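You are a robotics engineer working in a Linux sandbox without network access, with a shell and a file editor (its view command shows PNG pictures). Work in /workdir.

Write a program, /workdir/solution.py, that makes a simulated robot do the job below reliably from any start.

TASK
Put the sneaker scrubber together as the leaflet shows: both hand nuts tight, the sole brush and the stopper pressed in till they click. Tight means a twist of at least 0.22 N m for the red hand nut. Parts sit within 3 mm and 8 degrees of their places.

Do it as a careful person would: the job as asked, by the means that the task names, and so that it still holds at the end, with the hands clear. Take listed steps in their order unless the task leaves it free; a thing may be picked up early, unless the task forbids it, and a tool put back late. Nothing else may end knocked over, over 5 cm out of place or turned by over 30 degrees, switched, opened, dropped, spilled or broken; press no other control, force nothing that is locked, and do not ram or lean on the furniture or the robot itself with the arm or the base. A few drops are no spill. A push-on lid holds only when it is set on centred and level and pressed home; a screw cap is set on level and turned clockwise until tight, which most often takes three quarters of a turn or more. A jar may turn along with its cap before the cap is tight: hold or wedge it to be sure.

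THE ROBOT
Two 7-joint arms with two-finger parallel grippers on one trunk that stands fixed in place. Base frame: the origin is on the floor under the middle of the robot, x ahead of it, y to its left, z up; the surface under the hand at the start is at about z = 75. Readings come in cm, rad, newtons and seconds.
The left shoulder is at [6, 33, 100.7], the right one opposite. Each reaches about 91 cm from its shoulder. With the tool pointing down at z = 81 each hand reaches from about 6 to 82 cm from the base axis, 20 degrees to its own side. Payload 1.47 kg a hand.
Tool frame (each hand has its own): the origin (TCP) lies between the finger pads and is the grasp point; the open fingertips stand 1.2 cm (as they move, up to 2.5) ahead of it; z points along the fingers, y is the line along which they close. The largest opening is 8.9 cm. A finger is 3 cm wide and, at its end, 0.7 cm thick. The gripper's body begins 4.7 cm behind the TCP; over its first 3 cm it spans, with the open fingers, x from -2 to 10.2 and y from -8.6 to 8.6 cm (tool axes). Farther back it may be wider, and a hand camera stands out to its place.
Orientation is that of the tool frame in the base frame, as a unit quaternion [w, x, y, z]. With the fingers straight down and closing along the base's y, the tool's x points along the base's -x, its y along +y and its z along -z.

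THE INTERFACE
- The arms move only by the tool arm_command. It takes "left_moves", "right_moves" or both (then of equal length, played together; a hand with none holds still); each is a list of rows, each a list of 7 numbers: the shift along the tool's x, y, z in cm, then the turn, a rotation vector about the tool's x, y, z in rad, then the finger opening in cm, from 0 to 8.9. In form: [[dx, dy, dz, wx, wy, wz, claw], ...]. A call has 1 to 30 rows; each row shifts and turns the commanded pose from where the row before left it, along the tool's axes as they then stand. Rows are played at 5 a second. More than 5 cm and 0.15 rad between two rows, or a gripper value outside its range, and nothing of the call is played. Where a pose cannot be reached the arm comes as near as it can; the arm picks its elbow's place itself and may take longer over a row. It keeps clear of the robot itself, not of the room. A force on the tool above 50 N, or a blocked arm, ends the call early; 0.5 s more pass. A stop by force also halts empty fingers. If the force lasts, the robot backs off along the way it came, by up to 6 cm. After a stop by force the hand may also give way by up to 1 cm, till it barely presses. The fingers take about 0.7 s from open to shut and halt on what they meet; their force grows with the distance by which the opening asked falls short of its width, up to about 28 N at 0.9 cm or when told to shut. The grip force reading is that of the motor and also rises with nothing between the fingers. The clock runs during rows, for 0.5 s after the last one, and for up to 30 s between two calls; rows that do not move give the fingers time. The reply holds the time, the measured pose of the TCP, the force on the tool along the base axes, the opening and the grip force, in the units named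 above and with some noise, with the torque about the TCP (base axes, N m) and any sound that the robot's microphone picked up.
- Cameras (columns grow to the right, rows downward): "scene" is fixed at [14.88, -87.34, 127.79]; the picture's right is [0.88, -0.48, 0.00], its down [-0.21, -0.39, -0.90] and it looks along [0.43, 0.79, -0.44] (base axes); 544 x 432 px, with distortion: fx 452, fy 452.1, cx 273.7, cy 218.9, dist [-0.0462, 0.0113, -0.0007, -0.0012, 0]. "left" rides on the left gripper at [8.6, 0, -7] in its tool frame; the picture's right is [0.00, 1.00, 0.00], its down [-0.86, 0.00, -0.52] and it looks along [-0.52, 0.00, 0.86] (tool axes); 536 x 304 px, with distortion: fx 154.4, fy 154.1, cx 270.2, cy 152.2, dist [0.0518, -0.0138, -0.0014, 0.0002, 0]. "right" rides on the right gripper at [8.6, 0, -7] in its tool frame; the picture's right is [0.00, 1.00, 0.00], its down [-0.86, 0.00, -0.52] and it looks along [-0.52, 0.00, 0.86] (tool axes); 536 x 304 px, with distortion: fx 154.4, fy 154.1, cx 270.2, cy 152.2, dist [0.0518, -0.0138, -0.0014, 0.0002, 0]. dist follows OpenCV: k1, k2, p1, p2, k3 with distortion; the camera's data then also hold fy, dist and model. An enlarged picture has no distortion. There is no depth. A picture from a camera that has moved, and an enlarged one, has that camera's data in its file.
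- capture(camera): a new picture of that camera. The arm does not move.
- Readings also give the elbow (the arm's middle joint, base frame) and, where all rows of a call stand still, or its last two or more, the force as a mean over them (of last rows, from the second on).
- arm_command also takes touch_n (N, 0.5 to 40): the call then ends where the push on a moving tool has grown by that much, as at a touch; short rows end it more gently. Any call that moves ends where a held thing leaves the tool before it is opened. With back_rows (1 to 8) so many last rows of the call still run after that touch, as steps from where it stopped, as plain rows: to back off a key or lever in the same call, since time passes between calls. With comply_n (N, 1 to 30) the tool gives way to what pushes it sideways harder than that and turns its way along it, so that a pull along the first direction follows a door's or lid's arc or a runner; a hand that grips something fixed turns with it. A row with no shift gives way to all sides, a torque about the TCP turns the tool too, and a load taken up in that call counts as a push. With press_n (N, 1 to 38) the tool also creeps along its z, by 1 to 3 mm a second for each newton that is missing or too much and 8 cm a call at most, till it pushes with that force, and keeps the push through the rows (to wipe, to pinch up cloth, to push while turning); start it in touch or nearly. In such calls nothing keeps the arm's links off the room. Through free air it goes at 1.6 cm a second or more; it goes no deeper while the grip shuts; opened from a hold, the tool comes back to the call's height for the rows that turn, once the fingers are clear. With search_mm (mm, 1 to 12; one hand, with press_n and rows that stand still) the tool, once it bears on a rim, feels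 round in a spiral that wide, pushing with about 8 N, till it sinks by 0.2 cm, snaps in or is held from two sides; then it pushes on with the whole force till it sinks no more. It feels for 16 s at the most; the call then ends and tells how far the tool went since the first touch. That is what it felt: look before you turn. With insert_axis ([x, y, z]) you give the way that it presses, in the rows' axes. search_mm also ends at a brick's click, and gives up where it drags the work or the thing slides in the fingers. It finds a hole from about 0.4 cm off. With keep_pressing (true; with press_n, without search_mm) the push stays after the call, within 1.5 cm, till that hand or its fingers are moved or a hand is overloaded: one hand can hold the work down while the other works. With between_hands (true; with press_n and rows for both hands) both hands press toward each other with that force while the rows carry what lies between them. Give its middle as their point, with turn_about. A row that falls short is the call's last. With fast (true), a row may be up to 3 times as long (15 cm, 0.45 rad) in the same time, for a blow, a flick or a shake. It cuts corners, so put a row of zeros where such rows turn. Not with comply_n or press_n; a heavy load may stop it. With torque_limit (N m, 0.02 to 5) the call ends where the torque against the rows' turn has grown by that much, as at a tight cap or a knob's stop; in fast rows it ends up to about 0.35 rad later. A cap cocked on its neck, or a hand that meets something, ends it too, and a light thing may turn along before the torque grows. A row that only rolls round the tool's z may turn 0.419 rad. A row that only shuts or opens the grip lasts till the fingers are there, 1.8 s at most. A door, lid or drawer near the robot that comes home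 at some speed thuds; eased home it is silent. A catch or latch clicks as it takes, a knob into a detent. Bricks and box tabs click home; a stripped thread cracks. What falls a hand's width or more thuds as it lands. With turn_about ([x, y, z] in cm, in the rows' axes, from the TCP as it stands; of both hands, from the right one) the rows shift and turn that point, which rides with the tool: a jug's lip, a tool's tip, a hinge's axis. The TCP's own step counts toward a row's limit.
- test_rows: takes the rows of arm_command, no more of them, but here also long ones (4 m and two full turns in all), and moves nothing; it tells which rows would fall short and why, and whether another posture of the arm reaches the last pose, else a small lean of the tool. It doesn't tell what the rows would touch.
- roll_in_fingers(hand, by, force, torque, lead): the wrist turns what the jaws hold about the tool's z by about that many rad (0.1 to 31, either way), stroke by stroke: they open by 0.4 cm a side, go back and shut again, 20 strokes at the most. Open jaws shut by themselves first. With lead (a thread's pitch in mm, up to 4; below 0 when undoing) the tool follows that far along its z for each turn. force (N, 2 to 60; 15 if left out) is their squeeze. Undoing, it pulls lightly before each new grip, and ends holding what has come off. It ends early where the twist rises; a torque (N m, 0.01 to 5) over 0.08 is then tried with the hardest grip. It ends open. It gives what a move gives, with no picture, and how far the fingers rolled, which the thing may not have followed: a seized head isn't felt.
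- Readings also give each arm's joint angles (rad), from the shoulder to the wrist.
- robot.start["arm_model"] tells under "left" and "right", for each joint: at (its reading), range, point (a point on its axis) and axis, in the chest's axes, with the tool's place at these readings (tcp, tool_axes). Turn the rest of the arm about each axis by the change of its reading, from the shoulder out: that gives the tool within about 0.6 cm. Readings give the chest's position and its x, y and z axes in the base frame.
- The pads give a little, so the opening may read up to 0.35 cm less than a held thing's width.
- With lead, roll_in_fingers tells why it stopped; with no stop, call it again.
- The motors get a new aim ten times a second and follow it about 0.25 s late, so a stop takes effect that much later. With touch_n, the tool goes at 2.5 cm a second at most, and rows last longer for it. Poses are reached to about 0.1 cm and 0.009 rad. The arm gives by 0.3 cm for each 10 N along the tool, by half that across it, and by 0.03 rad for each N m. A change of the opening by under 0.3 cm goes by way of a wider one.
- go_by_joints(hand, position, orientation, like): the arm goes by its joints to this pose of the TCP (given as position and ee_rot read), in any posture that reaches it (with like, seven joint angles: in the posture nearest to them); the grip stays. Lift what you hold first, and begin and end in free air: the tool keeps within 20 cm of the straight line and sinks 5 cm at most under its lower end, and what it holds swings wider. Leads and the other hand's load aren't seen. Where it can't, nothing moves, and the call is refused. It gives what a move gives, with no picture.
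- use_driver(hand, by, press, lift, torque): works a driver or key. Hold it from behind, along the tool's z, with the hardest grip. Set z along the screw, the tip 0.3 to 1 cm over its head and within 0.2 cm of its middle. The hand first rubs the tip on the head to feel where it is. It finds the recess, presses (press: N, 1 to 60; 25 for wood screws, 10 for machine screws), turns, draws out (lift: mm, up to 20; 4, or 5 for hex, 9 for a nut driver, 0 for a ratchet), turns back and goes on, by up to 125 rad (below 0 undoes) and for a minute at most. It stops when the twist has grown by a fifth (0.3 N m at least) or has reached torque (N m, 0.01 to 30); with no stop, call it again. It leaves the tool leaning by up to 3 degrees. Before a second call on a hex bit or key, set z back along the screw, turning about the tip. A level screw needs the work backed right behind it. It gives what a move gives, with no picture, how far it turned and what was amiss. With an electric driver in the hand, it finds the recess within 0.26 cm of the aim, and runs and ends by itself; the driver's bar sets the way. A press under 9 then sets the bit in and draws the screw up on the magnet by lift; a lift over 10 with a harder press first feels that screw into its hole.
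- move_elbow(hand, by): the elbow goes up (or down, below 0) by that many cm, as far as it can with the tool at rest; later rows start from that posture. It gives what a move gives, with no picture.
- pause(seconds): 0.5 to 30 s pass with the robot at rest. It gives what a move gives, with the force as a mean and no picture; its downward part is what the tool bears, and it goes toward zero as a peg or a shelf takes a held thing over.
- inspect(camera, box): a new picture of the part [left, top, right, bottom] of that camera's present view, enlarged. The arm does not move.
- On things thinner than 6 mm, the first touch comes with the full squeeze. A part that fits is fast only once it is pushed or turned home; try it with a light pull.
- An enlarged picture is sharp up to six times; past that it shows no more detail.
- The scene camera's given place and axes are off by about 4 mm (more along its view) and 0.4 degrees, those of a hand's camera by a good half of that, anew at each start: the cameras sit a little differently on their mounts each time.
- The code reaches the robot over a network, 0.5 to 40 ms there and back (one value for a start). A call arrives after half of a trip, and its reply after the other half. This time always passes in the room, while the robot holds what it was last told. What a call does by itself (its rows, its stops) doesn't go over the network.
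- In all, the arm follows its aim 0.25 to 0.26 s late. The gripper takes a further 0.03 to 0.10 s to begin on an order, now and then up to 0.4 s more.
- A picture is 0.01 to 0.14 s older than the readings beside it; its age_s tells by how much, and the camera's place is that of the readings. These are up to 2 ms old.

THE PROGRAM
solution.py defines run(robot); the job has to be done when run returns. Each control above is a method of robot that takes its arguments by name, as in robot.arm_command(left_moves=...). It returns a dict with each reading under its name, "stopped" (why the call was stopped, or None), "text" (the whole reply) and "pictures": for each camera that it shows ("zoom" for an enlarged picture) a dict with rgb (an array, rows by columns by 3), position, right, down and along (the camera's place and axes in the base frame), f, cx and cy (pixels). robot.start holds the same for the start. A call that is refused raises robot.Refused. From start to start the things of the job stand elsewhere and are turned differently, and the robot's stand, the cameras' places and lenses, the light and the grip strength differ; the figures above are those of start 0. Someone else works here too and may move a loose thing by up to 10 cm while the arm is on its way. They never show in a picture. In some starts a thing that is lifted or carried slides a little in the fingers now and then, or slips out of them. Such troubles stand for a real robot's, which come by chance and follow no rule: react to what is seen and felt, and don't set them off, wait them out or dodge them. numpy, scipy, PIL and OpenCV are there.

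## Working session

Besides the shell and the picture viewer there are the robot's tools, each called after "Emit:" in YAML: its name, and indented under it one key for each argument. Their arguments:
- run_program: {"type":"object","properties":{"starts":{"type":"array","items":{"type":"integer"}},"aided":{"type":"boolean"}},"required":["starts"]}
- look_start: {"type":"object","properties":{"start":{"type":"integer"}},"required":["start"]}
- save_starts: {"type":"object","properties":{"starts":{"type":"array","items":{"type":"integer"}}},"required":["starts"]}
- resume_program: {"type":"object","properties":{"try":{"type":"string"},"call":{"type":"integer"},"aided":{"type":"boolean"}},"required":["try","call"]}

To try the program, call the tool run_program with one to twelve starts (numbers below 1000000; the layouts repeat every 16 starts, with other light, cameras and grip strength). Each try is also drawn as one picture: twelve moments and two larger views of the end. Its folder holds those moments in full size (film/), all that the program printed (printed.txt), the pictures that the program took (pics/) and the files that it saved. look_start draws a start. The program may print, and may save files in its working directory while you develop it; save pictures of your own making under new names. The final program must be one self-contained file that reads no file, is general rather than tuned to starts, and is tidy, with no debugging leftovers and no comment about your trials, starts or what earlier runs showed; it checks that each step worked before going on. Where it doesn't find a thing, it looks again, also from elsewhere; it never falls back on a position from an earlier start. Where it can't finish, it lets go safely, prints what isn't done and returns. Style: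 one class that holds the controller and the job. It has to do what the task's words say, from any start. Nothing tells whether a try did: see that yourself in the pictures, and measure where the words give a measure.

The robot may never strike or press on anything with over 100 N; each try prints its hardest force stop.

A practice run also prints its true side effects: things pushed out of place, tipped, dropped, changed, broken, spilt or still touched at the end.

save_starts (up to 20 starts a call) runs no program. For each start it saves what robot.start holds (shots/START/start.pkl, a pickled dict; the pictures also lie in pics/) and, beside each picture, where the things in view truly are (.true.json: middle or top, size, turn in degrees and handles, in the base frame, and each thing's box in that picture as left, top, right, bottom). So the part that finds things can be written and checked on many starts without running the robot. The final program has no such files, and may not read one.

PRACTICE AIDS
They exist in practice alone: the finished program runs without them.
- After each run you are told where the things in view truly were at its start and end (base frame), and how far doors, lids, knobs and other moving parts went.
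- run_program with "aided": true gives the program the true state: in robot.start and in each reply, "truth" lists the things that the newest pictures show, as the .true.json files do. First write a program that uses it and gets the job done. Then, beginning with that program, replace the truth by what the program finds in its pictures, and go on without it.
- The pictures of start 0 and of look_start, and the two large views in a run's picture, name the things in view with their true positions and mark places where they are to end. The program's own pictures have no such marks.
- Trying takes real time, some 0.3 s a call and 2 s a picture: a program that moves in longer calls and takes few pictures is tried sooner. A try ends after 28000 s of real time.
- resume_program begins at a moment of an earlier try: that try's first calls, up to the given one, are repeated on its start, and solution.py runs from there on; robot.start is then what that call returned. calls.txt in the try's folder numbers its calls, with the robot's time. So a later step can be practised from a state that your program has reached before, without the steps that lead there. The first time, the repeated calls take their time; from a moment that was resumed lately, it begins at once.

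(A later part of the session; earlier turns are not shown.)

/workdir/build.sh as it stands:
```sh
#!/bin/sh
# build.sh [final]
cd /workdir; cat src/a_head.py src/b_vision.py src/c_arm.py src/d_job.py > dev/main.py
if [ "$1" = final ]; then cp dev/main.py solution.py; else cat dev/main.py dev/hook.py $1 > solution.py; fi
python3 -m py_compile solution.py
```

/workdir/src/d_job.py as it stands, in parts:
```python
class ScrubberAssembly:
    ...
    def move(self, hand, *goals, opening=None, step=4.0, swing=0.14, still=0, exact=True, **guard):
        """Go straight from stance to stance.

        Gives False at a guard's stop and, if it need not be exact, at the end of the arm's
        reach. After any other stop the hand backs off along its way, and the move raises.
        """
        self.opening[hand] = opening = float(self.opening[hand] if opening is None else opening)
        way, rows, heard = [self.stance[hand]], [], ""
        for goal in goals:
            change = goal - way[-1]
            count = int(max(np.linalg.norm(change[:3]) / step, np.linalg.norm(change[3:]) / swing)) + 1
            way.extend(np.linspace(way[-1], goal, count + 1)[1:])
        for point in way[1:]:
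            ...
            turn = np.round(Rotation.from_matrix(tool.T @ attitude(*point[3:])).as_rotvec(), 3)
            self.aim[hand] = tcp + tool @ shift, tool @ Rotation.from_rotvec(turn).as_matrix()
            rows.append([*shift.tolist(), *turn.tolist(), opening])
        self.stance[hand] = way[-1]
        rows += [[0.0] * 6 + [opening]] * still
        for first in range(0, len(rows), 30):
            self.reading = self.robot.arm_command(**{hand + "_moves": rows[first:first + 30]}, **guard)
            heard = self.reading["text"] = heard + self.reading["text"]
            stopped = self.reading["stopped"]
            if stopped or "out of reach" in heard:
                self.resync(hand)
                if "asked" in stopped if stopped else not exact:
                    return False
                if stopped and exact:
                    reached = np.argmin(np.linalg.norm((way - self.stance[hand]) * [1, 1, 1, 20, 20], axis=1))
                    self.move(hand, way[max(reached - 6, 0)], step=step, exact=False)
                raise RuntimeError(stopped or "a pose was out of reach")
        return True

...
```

```bash
cd /workdir; python3 - <<'E'
import sys; sys.path.insert(0,'.')
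from dev.ed import *
sub(J,('''            stopped = self.reading["stopped"]
            if stopped or''','''            stopped = self.reading["stopped"] or ""
            if stopped or'''),('if stopped and exact:','if "blocked" in stopped and exact:'),
('reach. After any other stop the hand backs off along its way, and the move raises.','reach. Any other stop raises; a blocked arm first backs off along its way.'))
E
./build.sh; python3 -m dev.stats runs/024* | cut -c1-200; python3 -m dev.tw runs/024* | cut -c1-200; grep -h "heard\|leant" runs/024*/log.txt | cut -c1-140;  sed -n '/    def posts/,/    def strokes/p' src/d_job.py
```

```text
('hand', 'black brush') 4 med 0.51 low [(0.44, '02445:148'), (0.48, '02433:142'), (0.53, '02433:165')] off [0.02 0.09 0.1 ]
('hand', 'blue spacer') 4 med 0.54 low [(0.49, '02445:256'), (0.53, '02445:279'), (0.55, '02433:234')] off [0.09 0.09 0.1 ]
('hand', 'hand nut') 4 med 0.86 low [(0.76, '02445:394'), (0.86, '02433:410'), (0.86, '02433:532')] off [0.1  0.12 0.13]
('hand', 'orange ring') 4 med 0.58 low [(0.56, '02445:96'), (0.56, '02433:119'), (0.61, '02433:96')] off [0.05 0.08 0.1 ]
('hand', 'sole brush') 2 med 0.65 low [(0.61, '02445:76'), (0.68, '02433:76')] off [0.15 0.28]
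('hand', 'steel ring') 4 med 0.39 low [(0.37, '02433:326'), (0.39, '02445:371'), (0.39, '02433:387')] off [0.04 0.07 0.09]
('hand', 'stopper') 2 med 0.40 low [(0.35, '02433:56'), (0.44, '02445:56')] off [0.04 0.1 ]
('hand', 'white brush') 4 med 0.37 low [(0.33, '02433:303'), (0.36, '02445:325'), (0.38, '02433:280')] off [0.05 0.06 0.07]
('hand', 'yellow brush') 4 med 0.48 low [(0.48, '02445:218'), (0.48, '02445:194'), (0.49, '02433:188')] off [0.02 0.08 0.1 ]
('seat', 'black brush') 4 med 0.42 low [(0.37, '02433:149'), (0.4, '02433:172'), (0.44, '02445:155')] off [0.08 0.1  0.12]
('seat', 'blue spacer') 4 med 0.47 low [(0.46, '02433:241'), (0.47, '02433:264'), (0.48, '02445:286')] off [0.06 0.07 0.08]
('seat', 'hand nut') 4 med 0.87 low [(0.85, '02445:518'), (0.86, '02433:542'), (0.88, '02433:416')] off [0.07 0.09 0.15]
('seat', 'orange ring') 4 med 0.43 low [(0.36, '02445:103'), (0.41, '02433:126'), (0.45, '02433:103')] off [0.04 0.06 0.12]
('seat', 'steel ring') 4 med 0.41 low [(0.39, '02433:394'), (0.4, '02433:332'), (0.42, '02445:378')] off [0.03 0.06 0.07]
('seat', 'white brush') 4 med 0.59 low [(0.59, '02445:309'), (0.59, '02433:310'), (0.6, '02433:287')] off [0.02 0.04 0.12]
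('seat', 'yellow brush') 4 med 0.53 low [(0.45, '02433:218'), (0.52, '02445:225'), (0.53, '02433:195')] off [0.03 0.04 0.06]
('table', 'black brush') 8 med 0.58 low [(0.47, '02445:165'), (0.49, '02433:159'), (0.56, '02445:142')] off [0.07 0.08 0.09]
('table', 'blue spacer') 10 med 0.62 low [(0, '02445:235'), (0.57, '02433:251'), (0.59, '02445:250')] off [0.1  0.11 0.12]
('table', 'hand nut') 8 med 0.85 low [(0.79, '02445:502'), (0.82, '02433:400'), (0.83, '02445:506')] off [0.08 0.12 0.12]
('table', 'orange ring') 8 med 0.68 low [(0.63, '02433:113'), (0.64, '02445:90'), (0.64, '02433:90')] off [0.08 0.09 0.1 ]
('table', 'sole brush') 4 med 0.94 low [(0.93, '02445:70'), (0.94, '02445:66'), (0.95, '02433:70')] off [0.14 0.19 0.24]
('table', 'steel ring') 12 med 0.56 low [(0.5, '02445:342'), (0.53, '02433:342'), (0.54, '02445:365')] off [0.09 0.11 0.12]
('table', 'stopper') 4 med 0.58 low [(0.53, '02445:50'), (0.57, '02433:50'), (0.6, '02445:46')] off [0.04 0.06 0.17]
('table', 'white brush') 8 med 0.64 low [(0.59, '02433:297'), (0.61, '02445:296'), (0.63, '02445:319')] off [0.09 0.09 0.09]
('table', 'yellow brush') 8 med 0.63 low [(0.58, '02433:205'), (0.6, '02445:212'), (0.61, '02445:208')] off [0.08 0.08 0.1 ]
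stopper [80.05 80.06 80.09 80.11 80.12]
sole brush [79.98 79.98 79.99 80.   80.  ]
orange ring [82.44 82.45 82.51 82.56 82.58]
black brush [81.37 81.38 81.4  81.4  81.4 ]
yellow brush [84.59 84.59 84.6  84.61 84.61]
blue spacer [87.79 87.79 87.8  87.81 87.81]
white brush [89.59 89.6  89.62 89.62 89.62]
steel ring [92.78 92.79 92.8  92.8  92.8 ]
hand nut [94.3  94.31 94.33 94.43 94.47]
024_start33  |6.00: 12 12 11 21 21 28 15 20 17 35 23 29 33 22 27 34 34
024_start33  |6.00: 20 12 09 11 02 27 26 28 19 22 24 22 22 26 34 35
024_start45  |6.00: 05 25 07 07 19 21 08 23 19 30 22 22 14 19 19 19 07 10 29 29 25 18 26 37 32 22 41 32 30 28 31 44 35
024_start45  |6.00: 16 17 13 17 22 22 25 19 16 11 24 26 37 34
   97.9 #58    > arm_command ['heard: snap']
  129.2 #78    > arm_command ['heard: snap', 'stopped in row 18 (left hand): TOUCH']
   98.7 #58    > arm_command ['heard: snap']
  129.5 #78    > arm_command ['heard: snap']
    def posts(self, part=None, place=None):
        """Upright cylinders (x, y, radius, top) to avoid, but for one part and one place."""
        posts = [[*other.at[:2], other.kind.radius, other.at[2] + other.kind.height]
                 for other in self.parts if not (part and other.at is part.at)]
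        posts += [[*to_world(self.base, at)[:2], 0.7, SPINDLE_TOP] for kind, at in STEPS if kind is NUT and at != place]
        posts += [[*to_world(self.base, at)[:2], kind.radius, kind.seat + kind.height]
                  for kind, at in STEPS if at != place and (kind, at) not in self.todo]
        return np.array(posts)

    def hazard(self, hand, joints, stances, shape, posts):
        """Cost of postures: it grows near obstacles and the arm's limits, and is huge at them."""
        arm, idle = self.arms[hand], "right" if hand == "left" else "left"
        tcp, tool, axes, points = chain(arm, joints)
        centres, radii = balls(tcp, tool, axes, points, shape)
        x, y, z = centres.transpose(2, 0, 1)[..., None]
        along, across, height = to_frame(self.base, centres).transpose(2, 0, 1)
        behind, aside, _ = to_frame(self.leaflet, centres).transpose(2, 0, 1)
        gaps = np.min([
            outside(self.room(centres), height - CLUTTER_TOP),
            outside(np.hypot(x - posts[:, 0], y - posts[:, 1]) - posts[:, 2], z - posts[:, 3]).min(2),
            outside(abs(along) - BODY_HALF[0], abs(across) - BODY_HALF[1], height - PLATE),
            outside(0.95 * (LEAFLET_LEAN * (height - TABLE) - behind) - 0.5,
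                    abs(aside) - LEAFLET_HALF - 0.5, height - LEAFLET_TOP),
            outside(x - 53, 21 - y * HANDS[idle], 106 - z)[..., 0],
            self.wall - 0.5 - y[..., 0]], 0) - radii
        slack = np.minimum(joints - arm["range"][:, 0], arm["range"][:, 1] - joints)
        limbs = np.linalg.norm(points[:, [3, 4, 4]] - points[:, [1, 3, 1]], axis=2)
        spare = limbs @ [1, 1, -1]
        lost = np.linalg.norm(tcp - stances[:, :3], axis=1) > 0.3
        cost = (np.maximum(2 - gaps, 0) ** 2).sum(1) + (np.maximum(2.5 - 5 * slack, 0) ** 2).sum(1)
        cost += 0.3 * np.maximum(5 - spare, 0) ** 2 + 20 * np.maximum(0.5 - gaps.min(1), 0)
        cost += 3 * np.maximum(3.5 - gaps[:, -1], 0) ** 2  # the elbow's way is the least certain
        return cost + BARRED * ((gaps.min(1) < -0.15) | (slack.min(1) < 0.15) | (spare < 1.2) | lost)

    def rehearse(self, hand, joints, start, goals, shape, posts, steps):
        """Simulate straight moves, one per row of goals; gives the last joints and the costs."""
        joints, worst, travel = np.broadcast_to(joints, (len(goals), 7)), 0, 0
        for share in np.arange(1, steps + 1) / steps:
            stances = start + share * (goals - start)
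            before, joints = joints, follow(self.arms[hand], joints, stances)
            travel = travel + abs(joints - before).sum(1)
            worst = np.maximum(worst, self.hazard(hand, joints, stances, shape, posts))
        return joints, worst + 0.2 * travel

    def reachable(self, hand, stances):
        """Ask the robot itself whether it can follow a way."""
        way = np.vstack([self.stance[hand], stances])
        way = np.vstack([np.linspace(a, b, 4, endpoint=False) for a, b in zip(way, way[1:])] + [way[-1]])
        tools = attitude(way[:, 3], way[:, 4])
        rows = [[*((b[:3] - a[:3]) @ tool).tolist(), *Rotation.from_matrix(tool.T @ then).as_rotvec().tolist(), 5.0]
                for a, b, tool, then in zip(way, way[1:], tools, tools[1:])]
        return "short" not in self.robot.test_rows(**{hand + "_moves": rows})["text"]

    def routes(self, outset, part, place):
        """The best ways to take a part and bring it to its place or to one on the table.

        The outset is a hand and the parked posture that it starts from, or None for where it is.
        """
        hand, posture = outset
        kind, goal, final = part.kind, to_world(self.base, place), (part.kind, place) in STEPS
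        heights = (PLATE + 7, self.CLEAR) if final and kind not in STACK else (self.CLEAR,)
        pick, tilts, offsets, tops = (np.repeat(column, len(heights), 0) for column in grips(part))
        tilt, offset, height = tilts[:, 0], offsets[:, 0], np.resize(heights, len(pick))
        compromise = (np.radians(kind.tilts[0]) - tilt) * (part.rest == UPRIGHT)
        over = stance(at_height(part.at, height), pick, np.maximum(tilt + np.clip(compromise, 0, 0.25), 0.25), offset)
        low, grasp = (stance(part.at + z * UP, pick, tilt, offset) for z in (4, 0))
        wide, posts = hand_shape(loose_grip(kind)), self.posts(part)
        joints = posture or self.sense(hand, "joint angles")
        joints, cost = self.rehearse(hand, joints, self.stance[hand], over, wide, posts, 10)
        lowered, descent = self.rehearse(hand, joints, over, low, wide, posts, 5)
        cost += descent + self.rehearse(hand, lowered, low, grasp, wide, posts, 2)[1]
        cost += 8 * abs(compromise) + 4 * (posture is self.TUCKED) - 0.1 * HANDS[hand] * (goal[1] + part.at[1])
        cost += 0 if final else self.DETOUR * (4 - 3 * tops[:, 2] ** 7)
        # Where a grip went wrong, the next one differs from it and leads to the open table first.
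        for snag in self.snags:
            if np.linalg.norm(part.at - snag.source) < 2.5:
                cost += 2 * self.DETOUR * (final + np.exp(-4 * np.hypot(pick - snag.pick, tilt - snag.tilt) ** 2))

        period = TURN / (kind.fold or 12)
        turns = wrap(self.base[2] - part.yaw, period) * (kind.fold > 0) + period * np.arange(-9, 10)
        index, turn = (a.ravel() for a in np.meshgrid(np.argsort(cost)[:32], turns))
        keep = (abs(pick[index] + turn) < 3.3) & (cost[index] < BARRED)
        index, put = index[keep], (pick[index] + turn)[keep]
        if not len(index):
            return []
        above, home = (stance(at_height(goal, z), put, tilts[index, 1], offsets[index, 1])
                       for z in (height[index], lowest_hold(kind) if final else TABLE))
        joints, carry = self.rehearse(hand, joints[index], over[index], above, wide, posts, 10)
        cost = cost[index] + carry + self.rehearse(hand, joints, above, home, wide, self.posts(part, place), 4)[1]
        # A part that stays on its side is easiest to right once its top points at the robot.
        cost += self.DETOUR * (tops[index, 0] * np.cos(put) - tops[index, 1] * np.sin(put))
        return [SimpleNamespace(hand=hand, source=part.at, kind=kind, place=place, final=final, cost=cost[k],
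                                rest=part.rest, tilt=tilt[i], offset=offset[i], pick=pick[i], put=put[k],
                                posture=posture, way=Way(over[i], low[i], grasp[i], over[i], above[k], home[k]))
                for k in np.argsort(cost)[:12] for i in [index[k]] if cost[k] < BARRED]

    def choose(self, routes):
        """The cheapest route that the robot can follow."""
        for route in sorted(routes, key=lambda route: route.cost):
            if route.posture:
                self.park(route.hand, route.posture)
            if self.reachable(route.hand, route.way):
                return route
        raise RuntimeError("no hand has a free way")

    def open_places(self, part):
        """The roomiest places for a part between the spots where the kit was laid out."""
        spots = np.array([(one + other) / 2 for one in self.berths for other in self.berths])
        places, posts = to_frame(self.base, spots), self.posts(part)
        room = np.min([outside(*(abs(places[:, :2]) - BODY_HALF).T) - 3, -to_frame(self.leaflet, spots)[:, 0] - 6,
                       (np.linalg.norm(spots[:, None, :2] - posts[:, :2], axis=2) - posts[:, 2]).min(1)], 0)
        merit = np.minimum(room, part.kind.radius + 4) - 0.05 * np.linalg.norm(spots[:, :2] - (45, 0), axis=1)
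        for _ in range(3):
            best = np.argmax(merit)
            if room[best] > part.kind.radius:
                yield (*places[best, :2], 0)
            merit[np.linalg.norm(spots - spots[best], axis=1) < 10] = -np.inf

    def options(self, outsets, part, place):
        """Routes to a part's place or, if it lies awkwardly for that, out to the open table."""
        routes = [route for outset in outsets if part.rest == UPRIGHT for route in self.routes(outset, part, place)]
        if all(route.cost > self.DETOUR for route in routes):
            kind = part.kind._replace(tilts=(30, 45, 38, 22, 15, 8, 0))
            if part.rest != UPRIGHT:
                kind = kind._replace(width=kind.radius + kind.width / 2, floor=0.15)
            twins = [part._replace(kind=kind)]
            if part.kind is SOLE:
                twins.append(part._replace(kind=kind._replace(width=SOLE_LENGTH), yaw=part.yaw + TURN / 4))
            for detour in product(outsets, twins, self.open_places(part)):
                routes += self.routes(*detour)
        return routes

    def strokes(self, hand, place):
```

```bash
cd /workdir; for d in runs/017* runs/018* runs/02[1-4]*; do echo $d $(ls -l --time-style=+%H:%M:%S -tr $d/*.pkl $d/solution.py $d/film.png | awk '{print $6}' | sed -n '1p;3p;$p'); done; grep -n "twist\|sweep 5\.\|sweep 6\.\|screw" runs/024_start45/log.txt | cut -c1-150 | head -48
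```

```text
runs/017_start19 00:00:00 17:06:11 20:55:30
runs/017_start22 00:00:00 17:06:11 20:55:39
runs/017_start28 00:00:00 17:06:11 20:55:55
runs/017_start30 00:00:00 17:06:11 20:56:03
runs/018_start24 00:00:00 17:55:43 20:55:39
runs/018_start26 00:00:00 17:56:11 20:55:48
runs/018_start29 00:00:00 17:55:41 20:56:02
runs/018_start31 00:00:00 17:55:43 20:56:15
runs/018_start33 00:00:00 17:56:13 20:57:07
runs/018_start36 00:00:00 17:56:15 20:57:21
runs/018_start37 00:00:00 17:55:42 20:55:30
runs/021_start0 00:00:00 21:11:41 21:33:19
runs/021_start10 00:00:00 21:11:41 22:34:12
runs/021_start4 00:00:00 21:11:41 21:25:06
runs/021_start7 00:00:00 21:11:41 21:29:13
runs/022_start2 00:00:00 22:41:40 23:17:44
runs/022_start4 00:00:00 22:41:40 23:04:42
runs/022_start7 00:00:00 22:41:40 23:27:31
runs/023_start33 00:00:00 00:07:02 00:17:32
runs/023_start45 00:00:00 00:07:06 00:13:55
runs/024_start33 00:00:00 00:20:46 01:31:17
runs/024_start45 00:00:00 00:20:49 01:31:14
182:  766.9 #451    sweep 5.00 z 93.71 T [-0.02 -0.01 -0.01] F [-2.6 -0.2  0.3] w 3.39 [ 0.38  0.48 -0.11  1.4   0.05  1.27  2.37]
183:  783.7 #456    sweep 5.50 z 93.65 T [0.03 0.03 0.08] F [3.2 1.  0.2] w 3.4 [ 0.37  0.48 -0.09  1.41  0.05  1.26  2.37]
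185:  797.1 #460    sweep 6.00 z 93.57 T [ 0.17  0.07 -0.17] F [-0.6  1.   0.2] w 3.41 [ 0.12  0.49  0.24  1.41 -0.12  1.26  0.09]
186:  799.0 #461       twist 0.05 w 3.41
187:  800.2 #462       twist 0.25 w 3.41
188:  801.3 #463       twist 0.07 w 3.41
189:  802.4 #464       twist 0.07 w 3.41
190:  803.5 #465       twist 0.19 w 3.41
191:  804.7 #466       twist 0.21 w 3.41
192:  805.8 #467       twist 0.08 w 3.41
193:  806.9 #468       twist 0.23 w 3.41
194:  808.0 #469       twist 0.19 w 3.41
195:  809.2 #470       twist 0.30 w 3.41
196:  810.3 #471       twist 0.22 w 3.41
197:  811.4 #472       twist 0.22 w 3.41
198:  812.5 #473       twist 0.14 w 3.41
199:  813.7 #474       twist 0.19 w 3.41
200:  814.8 #475       twist 0.19 w 3.41
201:  815.9 #476       twist 0.19 w 3.34
202:  817.8 #477       twist 0.07 w 3.34
203:  818.9 #478       twist 0.10 w 3.31
204:  820.1 #479       twist 0.29 w 3.31
205:  821.2 #480       twist 0.29 w 3.27
206:  822.3 #481       twist 0.25 w 3.27
207:  823.4 #482       twist 0.18 w 3.27
208:  824.6 #483       twist 0.26 w 3.27
209:  825.7 #484       twist 0.37 w 3.27
210:  826.8 #485       twist 0.32 w 3.27
211:  827.9 #486       twist 0.22 w 3.27
212:  829.1 #487       twist 0.41 w 3.27
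213:  830.2 #488       twist 0.32 w 3.27
214:  831.3 #489       twist 0.30 w 3.27
215:  832.5 #490       twist 0.28 w 3.27
216:  833.6 #491       twist 0.31 w 3.27
217:  834.7 #492       twist 0.44 w 3.27
218:  835.8 #493       twist 0.35 w 3.32
219:  839.8 #496   screw [-0.02 -0.1  98.51] F [-0.6 -0.3  0.5] w 5.11 q [ 0.32  0.47 -0.02  1.28  0.01  1.39  1.66]
248: 1041.1 #586    sweep 5.00 z 93.70 T [-0.02  0.03 -0.04] F [-1.1  1.9  1. ] w 3.36 [ 1.11  0.71 -0.59  1.29 -0.23  1.01  1.3 ]
249: 1051.0 #590    sweep 5.33 z 93.77 T [0.16 0.14 0.  ] F [-5.3 -2.9  0.1] w 3.36 [ 1.11  0.71 -0.6   1.3  -0.22  1.    1.3 ]
250: 1063.6 #594    sweep 5.67 z 93.67 T [-0.02 -0.02  0.13] F [-3.9 -2.1 -1.2] w 3.36 [ 1.11  0.71 -0.59  1.3  -0.23  1.    1.3 ]
252: 1075.1 #598    sweep 6.00 z 93.67 T [ 0.04  0.03 -0.21] F [-0.8  0.8 -0.1] w 3.38 [ 0.38  0.41  0.18  1.75  0.19  0.4  -0.41]
253: 1076.2 #599       twist 0.16 w 3.38
254: 1077.3 #600       twist 0.17 w 3.38
255: 1078.5 #601       twist 0.13 w 3.38
256: 1079.6 #602       twist 0.17 w 3.38
257: 1080.7 #603       twist 0.22 w 3.38
258: 1081.8 #604       twist 0.22 w 3.38
259: 1083.1 #605       twist 0.25 w 3.38
```

```bash
cd /workdir && cat build.sh && wc -l src/*.py && cat src/a_head.py
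```

```text
#!/bin/sh
# build.sh [final]
cd /workdir; cat src/a_head.py src/b_vision.py src/c_arm.py src/d_job.py > dev/main.py
if [ "$1" = final ]; then cp dev/main.py solution.py; else cat dev/main.py dev/hook.py $1 > solution.py; fi
python3 -m py_compile solution.py
  135 src/a_head.py
  317 src/b_vision.py
  111 src/c_arm.py
  686 src/d_job.py
 1249 total
"""Put the sneaker scrubber together in the leaflet's order.

Lengths are in cm, angles in rad, and places in the robot's base frame. A hand's
stance is (x, y, z, heading, tilt) of its TCP: the fingers lean out of the vertical
by the tilt, towards the heading, and always close along a level line. At a tilt of
45 degrees a part is pinched with the pads' lower corners, so that the hand's camera
looks straight down its bore and a spindle can pass in front of the gripper's body.
"""
from collections import namedtuple
from itertools import product
from types import SimpleNamespace

import cv2
import numpy as np
from scipy.ndimage import gaussian_filter1d, map_coordinates
from scipy.optimize import least_squares
from scipy.spatial.transform import Rotation

HANDS = {"left": 1, "right": -1}
UP = np.array([0.0, 0.0, 1.0])
TURN = 2 * np.pi
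WIDEST = 8.9
BARRED = 1e3  # the cost of a way that cannot be taken

# The scrubber's base in its own frame: x runs through both spindles.
TABLE, PLATE, HEX_TOP, SPINDLE_TOP = 75.0, 80.0, 92.5, 95.0
BODY_HALF, PLATE_HALF = (14.5, 6.5), (14.1, 6.1)
FRAME_Y, FRAME_HALF, FRAME_WALL, FRAME_TOP = 1.4, (2.05, 4.05), 0.3, 80.6
SOCKET_Y, SPINDLE_X, BORE = -4.7, 9.2, 0.67
SOLE_LENGTH, PITCH, TIGHT = 8.0, 0.125, 0.22
LEAFLET_HALF, LEAFLET_TOP, LEAFLET_LEAN = 21.0, 104.0, 0.3
CLUTTER_TOP = TABLE + 12
TILE_HALF = (15, 27)  # what a picture from high above shows of the table

# width: across the grip; floor: lowest height of the pads on the part; seat: height of
# its underside when home; fold: how often it fits in one turn (0: at any angle);
# tilts: those of the hand, in degrees, that leave room for the spindle, best first.
Kind = namedtuple("Kind", "name paint radius height width floor seat fold tilts")
STOPPER = Kind("stopper", "grey", 1.05, 2.3, 1.5, 1.2, 80.2, 0, (45, 30, 15, 0))
SOLE = Kind("sole brush", "green", 4.3, 3.0, 4.0, 0.8, 80.0, 2, (15, 0, 30))
ORANGE = Kind("orange ring", "orange", 2.4, 1.0, 4.8, 0.12, 80.4, 6, (45,))
BLACK = Kind("black brush", "grey", 4.2, 3.2, 3.4, 2.15, 81.4, 6, (45,))
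YELLOW = Kind("yellow brush", "yellow", 3.9, 3.2, 3.4, 2.15, 84.6, 6, (45,))
BLUE = Kind("blue spacer", "blue", 1.4, 1.8, 2.8, 0.25, 87.8, 6, (45, 35, 28, 22, 18, 15))
WHITE = Kind("white brush", "grey", 3.6, 3.2, 3.4, 2.15, 89.6, 6, (45, 30, 22, 15))
STEEL = Kind("steel ring", "grey", 2.0, 0.8, 4.0, 0.12, 92.8, 6, (45, 30, 22, 15, 8))
NUT = Kind("hand nut", "red", 1.7, 2.4, 3.4, 0.5, 94.4, 0, (45, 30, 22, 18, 15, 12, 6, 0))
STACK = (ORANGE, BLACK, YELLOW, BLUE, WHITE, STEEL, NUT)
KINDS = (STOPPER, SOLE) + STACK
STEPS = [(STOPPER, (0, SOCKET_Y, 0)), (SOLE, (0, FRAME_Y, 0))]
STEPS += [(kind, (x, 0, 0)) for kind in STACK for x in (SPINDLE_X, -SPINDLE_X)]

# Parts that can come to lie on their sides: the cylinders (radius, from, to) that they are made of.
PROFILES = {STOPPER: ((0.6, 0, 0.8), (1.05, 0.8, 1.1), (0.75, 1.1, 2.3)), BLUE: ((1.4, 0, 1.8),),
            ORANGE: ((2.4, 0, 1.0),), NUT: ((1.1, 0, 0.8), (1.6, 0.8, 2.25))}

# Parts that fit only one way up: the radii of the circles on their undersides.
UNDERSIDES = {STOPPER: (0.54,), NUT: (0.42, 1.1)}

# A part as seen: at is the middle of its footprint, and rest is how it lies.
Part = namedtuple("Part", "kind at yaw rest score")
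UPRIGHT, LYING, INVERTED = range(3)

# The stances that a hand goes through with one part.
Way = namedtuple("Way", "over low grasp lifted above home")

# Hue, its spread, and the least saturation.
PAINTS = {"red": (-2, 10, 0.35), "orange": (19, 10, 0.3), "yellow": (45, 13, 0.3),
          "green": (132, 25, 0.2), "teal": (186, 20, 0.2), "blue": (224, 16, 0.25)}

# The hand's camera in the tool frame; the columns are its right, down and along.
CAMERA_AT = np.array([8.55, 0.0, -7.0])
CAMERA_AXES = np.array([[0, 1, 0], [-0.8562, 0, -0.5166], [-0.5166, 0, 0.8562]]).T


# ---------------------------------------------------------------- geometry

def wrap(angle, period=TURN):
    return (angle + period / 2) % period - period / 2


def spin(angle):
    """Rotation matrix about the vertical."""
    return Rotation.from_rotvec(angle * UP).as_matrix()


def to_world(frame, points):
    """Points given in a frame (x, y, yaw) that stands on the floor."""
    return np.asarray(points, float) @ spin(frame[2]).T + [frame[0], frame[1], 0]


def to_frame(frame, points):
    return (np.asarray(points, float) - [frame[0], frame[1], 0]) @ spin(frame[2])


def attitude(heading, tilt):
    """The tool's axes, as columns, for one heading and tilt or arrays of them."""
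    heading, tilt = np.broadcast_arrays(heading, tilt)
    ch, sh, ct, st = np.cos(heading), np.sin(heading), np.cos(tilt), np.sin(tilt)
    x, z = np.stack([ct * ch, ct * sh, st], -1), np.stack([st * ch, st * sh, -ct], -1)
    return np.stack([x, np.cross(z, x), z], -1)


def lean(kind):
    """How far the axis of a part on its side is out of the upright."""
    return np.radians(100 if kind.name == STOPPER.name else 90)


def best_first(parts):
    return sorted(parts, key=lambda part: -part.score)


def overlaps(part, others):
    return any(np.linalg.norm(part.at - other.at) < 0.7 * (part.kind.radius + other.kind.radius) for other in others)


def rectangle(half, centre_y, count):
    """Points on a level rectangle's sides, and their outward normals."""
    normals = np.repeat([[1.0, 0, 0], [-1, 0, 0], [0, -1, 0], [0, 1, 0]], count, 0)
    along = np.tile(np.linspace(-0.85, 0.85, count), 4)[:, None]
    return (normals + along * np.cross(UP, normals)) * [*half, 0] + [0, centre_y, 0], normals


def base_edges(eye):
    """Edge points of the base as seen from eye, with normals from dark to bright."""
    plate, plate_out = rectangle(PLATE_HALF, 0, 24)
    outer, outer_out = rectangle(np.add(FRAME_HALF, FRAME_WALL), FRAME_Y, 10)
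    inner, inner_out = rectangle(FRAME_HALF, FRAME_Y, 10)
    frame, normals = np.vstack([outer[:30], inner]), np.vstack([outer_out[:30], -inner_out])
    frame[:, 2] = np.where(((eye - frame) * normals).sum(1) > 0, PLATE, FRAME_TOP)
    rim = np.array([spin(a)[:, 0] for a in np.arange(16) * np.pi / 8])
    socket = BORE * rim + [0, SOCKET_Y, FRAME_TOP]
    return np.vstack([plate + PLATE * UP, frame, socket]), np.vstack([-plate_out, normals, rim])
```

```bash
cd /workdir && cat src/b_vision.py
```

```text
# ---------------------------------------------------------------- pictures

def mounted(view, mount):
    """The view with its camera placed by the tool's pose and the mount's small error."""
    turn = Rotation.from_rotvec(mount[3:]).as_matrix()
    return dict(view, eye=view["tcp"] + view["tool"] @ (CAMERA_AT + mount[:3]),
                axes=view["tool"] @ turn @ CAMERA_AXES)


def project(view, points):
    rays = (points - view["eye"]) @ view["axes"]
    return view["f"] * rays[..., :2] / rays[..., 2:] + [view["cx"], view["cy"]]


def make_grid(centre, half, scale):
    """A level raster with scale cells to the cm; rows run along x, columns along y."""
    cells = np.round(np.multiply(half, [scale, scale])).astype(int)
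    return SimpleNamespace(origin=np.asarray(centre[:2]) - cells / scale,
                           shape=tuple(2 * cells + 1), scale=scale)


def grid_lines(grid):
    """The x of a grid's rows and the y of its columns."""
    return [start + np.arange(count) / grid.scale for start, count in zip(grid.origin, grid.shape)]


def flatten(view, image, grid, z):
    """An image of the view's size laid out on the grid at height z; NaN where unseen."""
    lens = np.array([[view["f"], 0, view["cx"]], [0, view["f"], view["cy"]], [0, 0, 1]])
    plane = np.column_stack([[0, 1 / grid.scale, 0], [1 / grid.scale, 0, 0],
                             np.append(grid.origin, z) - view["eye"]])
    return cv2.warpPerspective(np.float32(image), lens @ view["axes"].T @ plane, grid.shape[::-1],
                               flags=cv2.INTER_LINEAR | cv2.WARP_INVERSE_MAP,
                               borderValue=(np.nan,) * 3)


def painted(rgb, paint):
    """Mask of one paint in an image whose colours are relative to the table's."""
    hue, saturation, value = cv2.split(cv2.cvtColor(np.nan_to_num(rgb), cv2.COLOR_RGB2HSV))
    if paint == "grey":
        return np.float32((saturation < 0.25) & (value > 0))
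    middle, spread, least = PAINTS[paint]
    return np.float32((abs(wrap(hue - middle, 360)) < spread) & (saturation > least))


def slope(image):
    """The gradient of a flattened image, as complex numbers."""
    along_x, along_y = np.gradient(image, axis=(0, 1))
    return np.nan_to_num(along_x + 1j * along_y)


def edges(rgb):
    """Edge strength from 0 to about 1, as complex numbers of twice the normal's angle."""
    field = (slope(cv2.GaussianBlur(np.log(rgb + 0.1), (0, 0), 0.8)) ** 2).mean(2)
    return field / (cv2.dilate(abs(field), np.ones((3, 3))) + 0.025 ** 2)


def correlate(field, kernel):
    """The field's mean under a kernel, at every cell; both may be complex."""
    kernel = kernel / abs(kernel).sum()
    total = cv2.filter2D(np.float32(field.real), -1, np.float32(kernel.real), borderType=cv2.BORDER_CONSTANT)
    if np.iscomplexobj(kernel):
        total += cv2.filter2D(np.float32(field.imag), -1, np.float32(kernel.imag), borderType=cv2.BORDER_CONSTANT)
    return total


def offsets(reach, scale):
    """The cells of a kernel as complex numbers x + iy."""
    steps = np.arange(-int(reach * scale + 3), int(reach * scale + 3) + 1) / scale
    return steps[:, None] + 1j * steps


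def annulus(inner, outer, scale):
    """Kernel for the edges that run round the centre between two radii."""
    cells = offsets(outer, scale)
    outside = (abs(cells) - np.clip(abs(cells), inner, outer)) * scale
    return np.exp(-2 * outside ** 2 + 2j * np.angle(cells))


def peaks(score, least, scale):
    """The cells at which a map is highest within 1.5 cm."""
    crests = (score > least) & (score == cv2.dilate(score, np.ones((int(3 * scale) | 1,) * 2)))
    return np.int32(cv2.connectedComponentsWithStats(np.uint8(crests))[3][1:, ::-1])


def silhouettes(kind, yaw, sight, scale):
    """Kernels that cover the cylinders of a part fallen towards yaw, as seen along sight."""
    axes = Rotation.from_euler("yz", [lean(kind), yaw]).as_matrix()
    rim, masks = np.exp(1j * np.arange(24) * TURN / 24), []
    for radius, *ends in PROFILES[kind]:
        mask = np.zeros(offsets(1.5 * kind.radius + 0.4, scale).shape, np.float32)
        points = np.array([[p.real, p.imag, end - kind.height / 2] for p in radius * rim for end in ends]) @ axes.T
        cells = (points - points[:, 2:] * sight / sight[2])[:, 1::-1] * scale + len(mask) // 2
        cv2.fillConvexPoly(mask, cv2.convexHull(np.int32(16 * cells)), 1, cv2.LINE_8, 4)
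        masks.append(cv2.GaussianBlur(mask, (0, 0), 0.4 + 0.03 * scale))
    return np.dstack(masks)


def find_round(view, kind, grid, z):
    """Turned parts standing at height z, told by their paint, circles and smooth top face."""
    scale, face = grid.scale, kind.width / 2
    top = flatten(view, view["rgb"], grid, z + kind.height)
    field = edges(top)
    if kind is STOPPER:
        flange = edges(flatten(view, view["rgb"], grid, z + 0.9))
        second = correlate(flange, annulus(kind.radius, kind.radius, scale))
        plain = abs(annulus(0, 0.4, scale))
    else:
        second = correlate(field, annulus(BORE - 0.03, BORE + 0.03, scale))
        plain = abs(annulus(BORE + 0.35, face - 0.3, scale))
    cues = [correlate(field, annulus(face - 0.03, face, scale)), second, 1 - 2 * correlate(abs(field), plain)]
    cover = correlate(painted(top, kind.paint), plain)
    score = np.cbrt(np.prod(np.clip(cues, 0, 1), 0)) * np.clip(2 * cover - 0.2, 0, 1)
    cells = np.indices(grid.shape)
    found = []
    for peak in peaks(score, 0.25, scale):
        distance = np.hypot(*(cells - peak[:, None, None])) / scale
        if kind in (BLACK, WHITE) and view["eye"][2] - z > 30:
            bristles, around = (np.nan_to_num(top[abs(distance - r) < 0.4, 1]) for r in (2.7, 5.4))
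            if (np.percentile(bristles, 70) < 0.55 * np.percentile(around, 70)) != (kind is BLACK):
                continue
        weight = np.maximum(score - 0.8 * score[tuple(peak)], 0) * (distance < 3 / scale)
        middle = grid.origin + (cells * weight).sum((1, 2)) / weight.sum() / scale
        flats = (field[abs(distance - BORE) < 0.1] ** 3).sum()
        found.append(Part(kind, np.append(middle, z), np.angle(flats) / 6, UPRIGHT, score[tuple(peak)]))
    return found


def find_solid(view, kind, grid, z):
    """The nut or the sole brush standing at height z, told by its painted cross-section."""
    levels, size, rigour = ((0.9, 2.2), (3.15, 3.35), 4) if kind is NUT else ((0.1, 2.4), (SOLE.width, SOLE_LENGTH), 2)
    mask = np.min([painted(flatten(view, view["rgb"], grid, z + h), kind.paint) for h in levels], 0)
    speck = np.ones((int(0.3 * grid.scale) | 1,) * 2)
    mask = cv2.morphologyEx(cv2.morphologyEx(np.uint8(mask), cv2.MORPH_CLOSE, speck), cv2.MORPH_OPEN, speck)
    found = []
    for outline in cv2.findContours(mask, cv2.RETR_EXTERNAL, cv2.CHAIN_APPROX_NONE)[0]:
        hull = np.float32(cv2.convexHull(outline)[:, 0, ::-1] / grid.scale)
        middle, sides, degrees = cv2.minAreaRect(hull)
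        score = 1 - rigour * abs((np.sort(sides) + 1 / grid.scale) / size - 1).max()
        if score > 0.25:
            yaw = np.radians(degrees + 90 * (sides[0] > sides[1]))
            found.append(Part(kind, np.append(grid.origin + middle, z), yaw, UPRIGHT, score))
    return found


def shows_underside(view, part):
    """Whether a close look at a standing part finds it upside down."""
    kind, scale = part.kind, 26
    field = edges(flatten(view, view["rgb"], make_grid(part.at, kind.radius, scale), part.at[2] + kind.height))
    return np.min([correlate(field, annulus(r - 0.02, r + 0.02, scale)) for r in UNDERSIDES[kind]], 0).max() > 0.4


def tone(rgb, kind):
    """What sets a part off from the table: its paint or, if it is grey, its darkness."""
    return -10 * np.log(rgb[..., 1] + 0.1) if kind.paint == "grey" else painted(rgb, kind.paint)


def find_lying(view, kind, grid, z):
    """Parts on their sides at height z, told by their outline; the yaw is where the top points."""
    scale, level = min(grid.scale, 21 / kind.radius), z + kind.radius
    blots = np.nan_to_num(tone(flatten(view, view["rgb"], grid, level), kind))
    blots = cv2.morphologyEx(cv2.GaussianBlur(blots, (0, 0), 0.4 * kind.radius * grid.scale), cv2.MORPH_TOPHAT,
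                             np.ones((int(4 * kind.radius * grid.scale) | 1,) * 2))
    found = []
    for peak in peaks(blots, 1.0 if kind.paint == "grey" else 0.3, grid.scale):
        middle = np.append(grid.origin + peak / grid.scale, level)
        patch = make_grid(middle, 1.5 * kind.radius + 1, scale)
        rgb = flatten(view, view["rgb"], patch, level)
        field, paint = edges(rgb), painted(rgb, kind.paint)
        inward = slope(cv2.GaussianBlur(tone(rgb, kind), (0, 0), 0.08 * scale))
        inward /= abs(inward) + 1 / scale

        def rate(yaw):
            shapes = silhouettes(kind, yaw, middle - view["eye"], scale)
            cues = correlate(inward, slope(shapes.max(2))), 1.5 * correlate(field, (slope(shapes) ** 2).sum(2))
            return np.sqrt(np.prod(np.clip(cues, 0, 1), 0)) * correlate(paint, shapes.max(2))

        score, frame = best_frame(patch, np.arange(0, TURN, 2.6 / scale / kind.radius), rate)
        found.append(Part(kind, np.append(frame[:2], z), frame[2], LYING, score))
    return [part for part in found if part.score > 0.35]


def find_parts(view, kind, centre, half, lying=False):
    """Parts of a kind within half of centre, their undersides at its height; best first."""
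    scale = min(40.0, view["f"] / np.linalg.norm(view["eye"] - centre))
    grid = make_grid(centre, np.add(half, kind.radius + 1), scale)
    find = find_lying if lying else find_solid if kind in (NUT, SOLE) else find_round
    return best_first(part for part in find(view, kind, grid, centre[2]) if np.all(abs(part.at - centre)[:2] <= half))


def mosaic(views, z, measure, pool=np.nanmean):
    """A measure of the pictures over the whole table at height z, and its coarse grid."""
    fine, coarse = (make_grid((60, 0), (42, 66), scale) for scale in (10, 2))
    layers = []
    for view in views:
        rgb = flatten(view, view["rgb"], fine, z)
        layer = np.pad(np.where(np.isnan(rgb[..., 0]), np.nan, measure(rgb)), 2, "edge")
        layers.append(layer.reshape(coarse.shape[0], 5, -1, 5).mean((1, 3)))
    layers = np.array(layers)
    layers[:, np.isnan(layers).all(0)] = 0
    return pool(layers, 0), coarse


def best_frame(grid, yaws, rate):
    """The frame (x, y, yaw) at which the map that rate gives for a yaw is highest."""
    best = (-np.inf, None)
    for yaw in yaws:
        _, score, _, cell = cv2.minMaxLoc(rate(yaw))
        if score > best[0]:
            best = score, np.append(grid.origin + np.divide(cell[::-1], grid.scale), yaw)
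    return best


def find_base(views):
    """Score and rough frame of the base, from its edges and its teal rim."""
    field, grid = mosaic(views, PLATE, edges)
    teal, _ = mosaic(views, PLATE, lambda rgb: painted(rgb, "teal"), np.nanmax)
    points, normals = base_edges(1000 * UP)
    cells = offsets(17, grid.scale)

    def rate(yaw):
        outline = np.zeros_like(cells)
        rows, columns, _ = np.round(points @ spin(yaw).T * grid.scale).astype(int).T + len(cells) // 2
        outline[rows, columns] = ((normals[:, 0] + 1j * normals[:, 1]) * np.exp(1j * yaw)) ** 2
        local = cells * np.exp(-1j * yaw)
        beyond = np.maximum(abs(local.real) - PLATE_HALF[0], abs(local.imag) - PLATE_HALF[1])
        return correlate(field, outline) + 0.2 * correlate(teal, 1.0 * (abs(beyond - 0.2) < 0.3))

    return best_frame(grid, np.radians(np.arange(0, 360, 2)), rate)


def find_leaflet(views, base):
    """Frame of the middle of the leaflet's foot: a straight edge with print behind it."""
    field, grid = mosaic(views, TABLE, edges)
    busy, _ = mosaic(views, TABLE, lambda rgb: abs(edges(rgb)) > 0.6)
    behind = grid_lines(grid)[0][:, None] > base[0] + 10
    cells = offsets(LEAFLET_HALF + 5, grid.scale)

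    def rate(yaw):
        local = cells * np.exp(-1j * yaw)
        within = abs(local.imag) < LEAFLET_HALF
        sheet = within & (abs(local.real - 1.5) < 1.5)
        around = ~sheet & (abs(local.imag) < LEAFLET_HALF + 4) & (abs(local.real + 0.5) < 2.5)
        foot = (within & (abs(local.real) < 0.4)) * np.exp(2j * yaw)
        return behind * (correlate(field, foot) + correlate(busy, 1.0 * sheet) - 2 * correlate(busy, 1.0 * around))

    return best_frame(grid, np.radians(np.arange(-30, 31, 1.5)), rate)[1]


def find_wall(views, berths):
    """The y of the table's left edge, along which a wall may stand."""
    field, grid = mosaic(views, TABLE, edges)
    _, y = grid_lines(grid)
    straight = -field.real.mean(0) * (y > max(berth[1] for berth in berths))
    return y[straight > 0.6 * straight.max()][0] if straight.max() > 0.12 else y[-1]


def find_clutter(views, berths, parts):
    """Level distance to whatever else stands beside the kit, as a map with its grid."""
    def foreign(rgb):
        _, saturation, value = cv2.split(cv2.cvtColor(np.nan_to_num(rgb, nan=1.0), cv2.COLOR_RGB2HSV))
        table = cv2.morphologyEx(value, cv2.MORPH_CLOSE, np.ones((101, 101)))
        return (value < 0.7 * np.minimum(table, 1.1)) | (saturation > 0.3)

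    taken = 0
    for z in (TABLE, TABLE + 6):
        share, grid = mosaic(views, z, foreign, np.nanmin)
        taken = taken | np.uint8(share > 0.5)
    x, y = grid_lines(grid)
    sideways = [berth[1] for berth in berths]
    taken[taken.mean(1) > 0.4] = 0  # the floor in front of the table
    taken[:, (taken.mean(0) > 0.4) | ((y > min(sideways)) & (y < max(sideways)))] = 0
    for part in parts:
        taken[np.hypot(x[:, None] - part.at[0], y - part.at[1]) < part.kind.radius + 2.5] = 0
    taken = cv2.morphologyEx(taken, cv2.MORPH_OPEN, cv2.getStructuringElement(cv2.MORPH_ELLIPSE, (5, 5)))
    return cv2.distanceTransform(1 - taken, cv2.DIST_L2, 5) / grid.scale, grid


def trace_base(view, base, reach):
    """Where the base's edges lie within reach pixels of where they are expected."""
    points, normals = base_edges(to_frame(base, view["eye"]))
    pixels = project(view, to_world(base, points))
    tangents = project(view, to_world(base, points + 0.01 * np.cross(normals, UP))) - pixels
    across = tangents[:, ::-1] * [1, -1] / np.linalg.norm(tangents, axis=1)[:, None]
    steps = np.arange(-reach - 2, reach + 2.01, 0.25)
    lines = np.float32(pixels[:, None] + steps[:, None] * across[:, None])
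    red = cv2.remap(cv2.GaussianBlur(view["rgb"][..., 0], (0, 0), 0.7), lines, None,
                    cv2.INTER_LINEAR, borderValue=np.nan)
    rise = np.nan_to_num(4 * gaussian_filter1d(red, 2, axis=1, order=1)[:, 7:-7])
    rows, best = np.arange(len(rise)), rise[:, 1:-1].argmax(1) + 1
    before, peak, after = (rise[rows, best + k] for k in (-1, 0, 1))
    shift = steps[best + 7] + 0.125 * np.clip((before - after) / (before - 2 * peak + after - 1e-9), -2, 2)
    seen = (peak > 0.02) & (peak >= np.maximum(before, after))
    return points[seen], (pixels + shift[:, None] * across)[seen], across[seen]


def fit_base(views, base, mounts, reaches, free_mounts):
    """Fit the base's frame, and if asked the cameras' mounts, to its edges in the views.

    Also gives the number of edge points per view that agree with the result.
    """
    def unpack(x):
        return dict(zip(HANDS, x[3:].reshape(2, 6))) if free_mounts else mounts

    def misses(x):
        return np.concatenate([
            ((project(mounted(view, unpack(x)[view["hand"]]), to_world(x, points)) - pixels) * across).sum(1)
            for view, (points, pixels, across) in zip(views, traces)])

    x = np.concatenate([base] + [mounts[hand] for hand in HANDS if free_mounts])
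    guess, trust = x, np.array(([0.1, 0.1, 1] + 2 * [0.3, 0.3, 0.3, 9, 9, 9])[:len(x)])
    for reach in reaches:
        traces = [trace_base(mounted(view, unpack(x)[view["hand"]]), x, reach) for view in views]
        x = least_squares(lambda x: np.append(misses(x), trust * (x - guess)), x, loss="cauchy", f_scale=reach / 5).x
    return x[:3], unpack(x), (abs(misses(x)) < 0.6).sum() / len(views)
```

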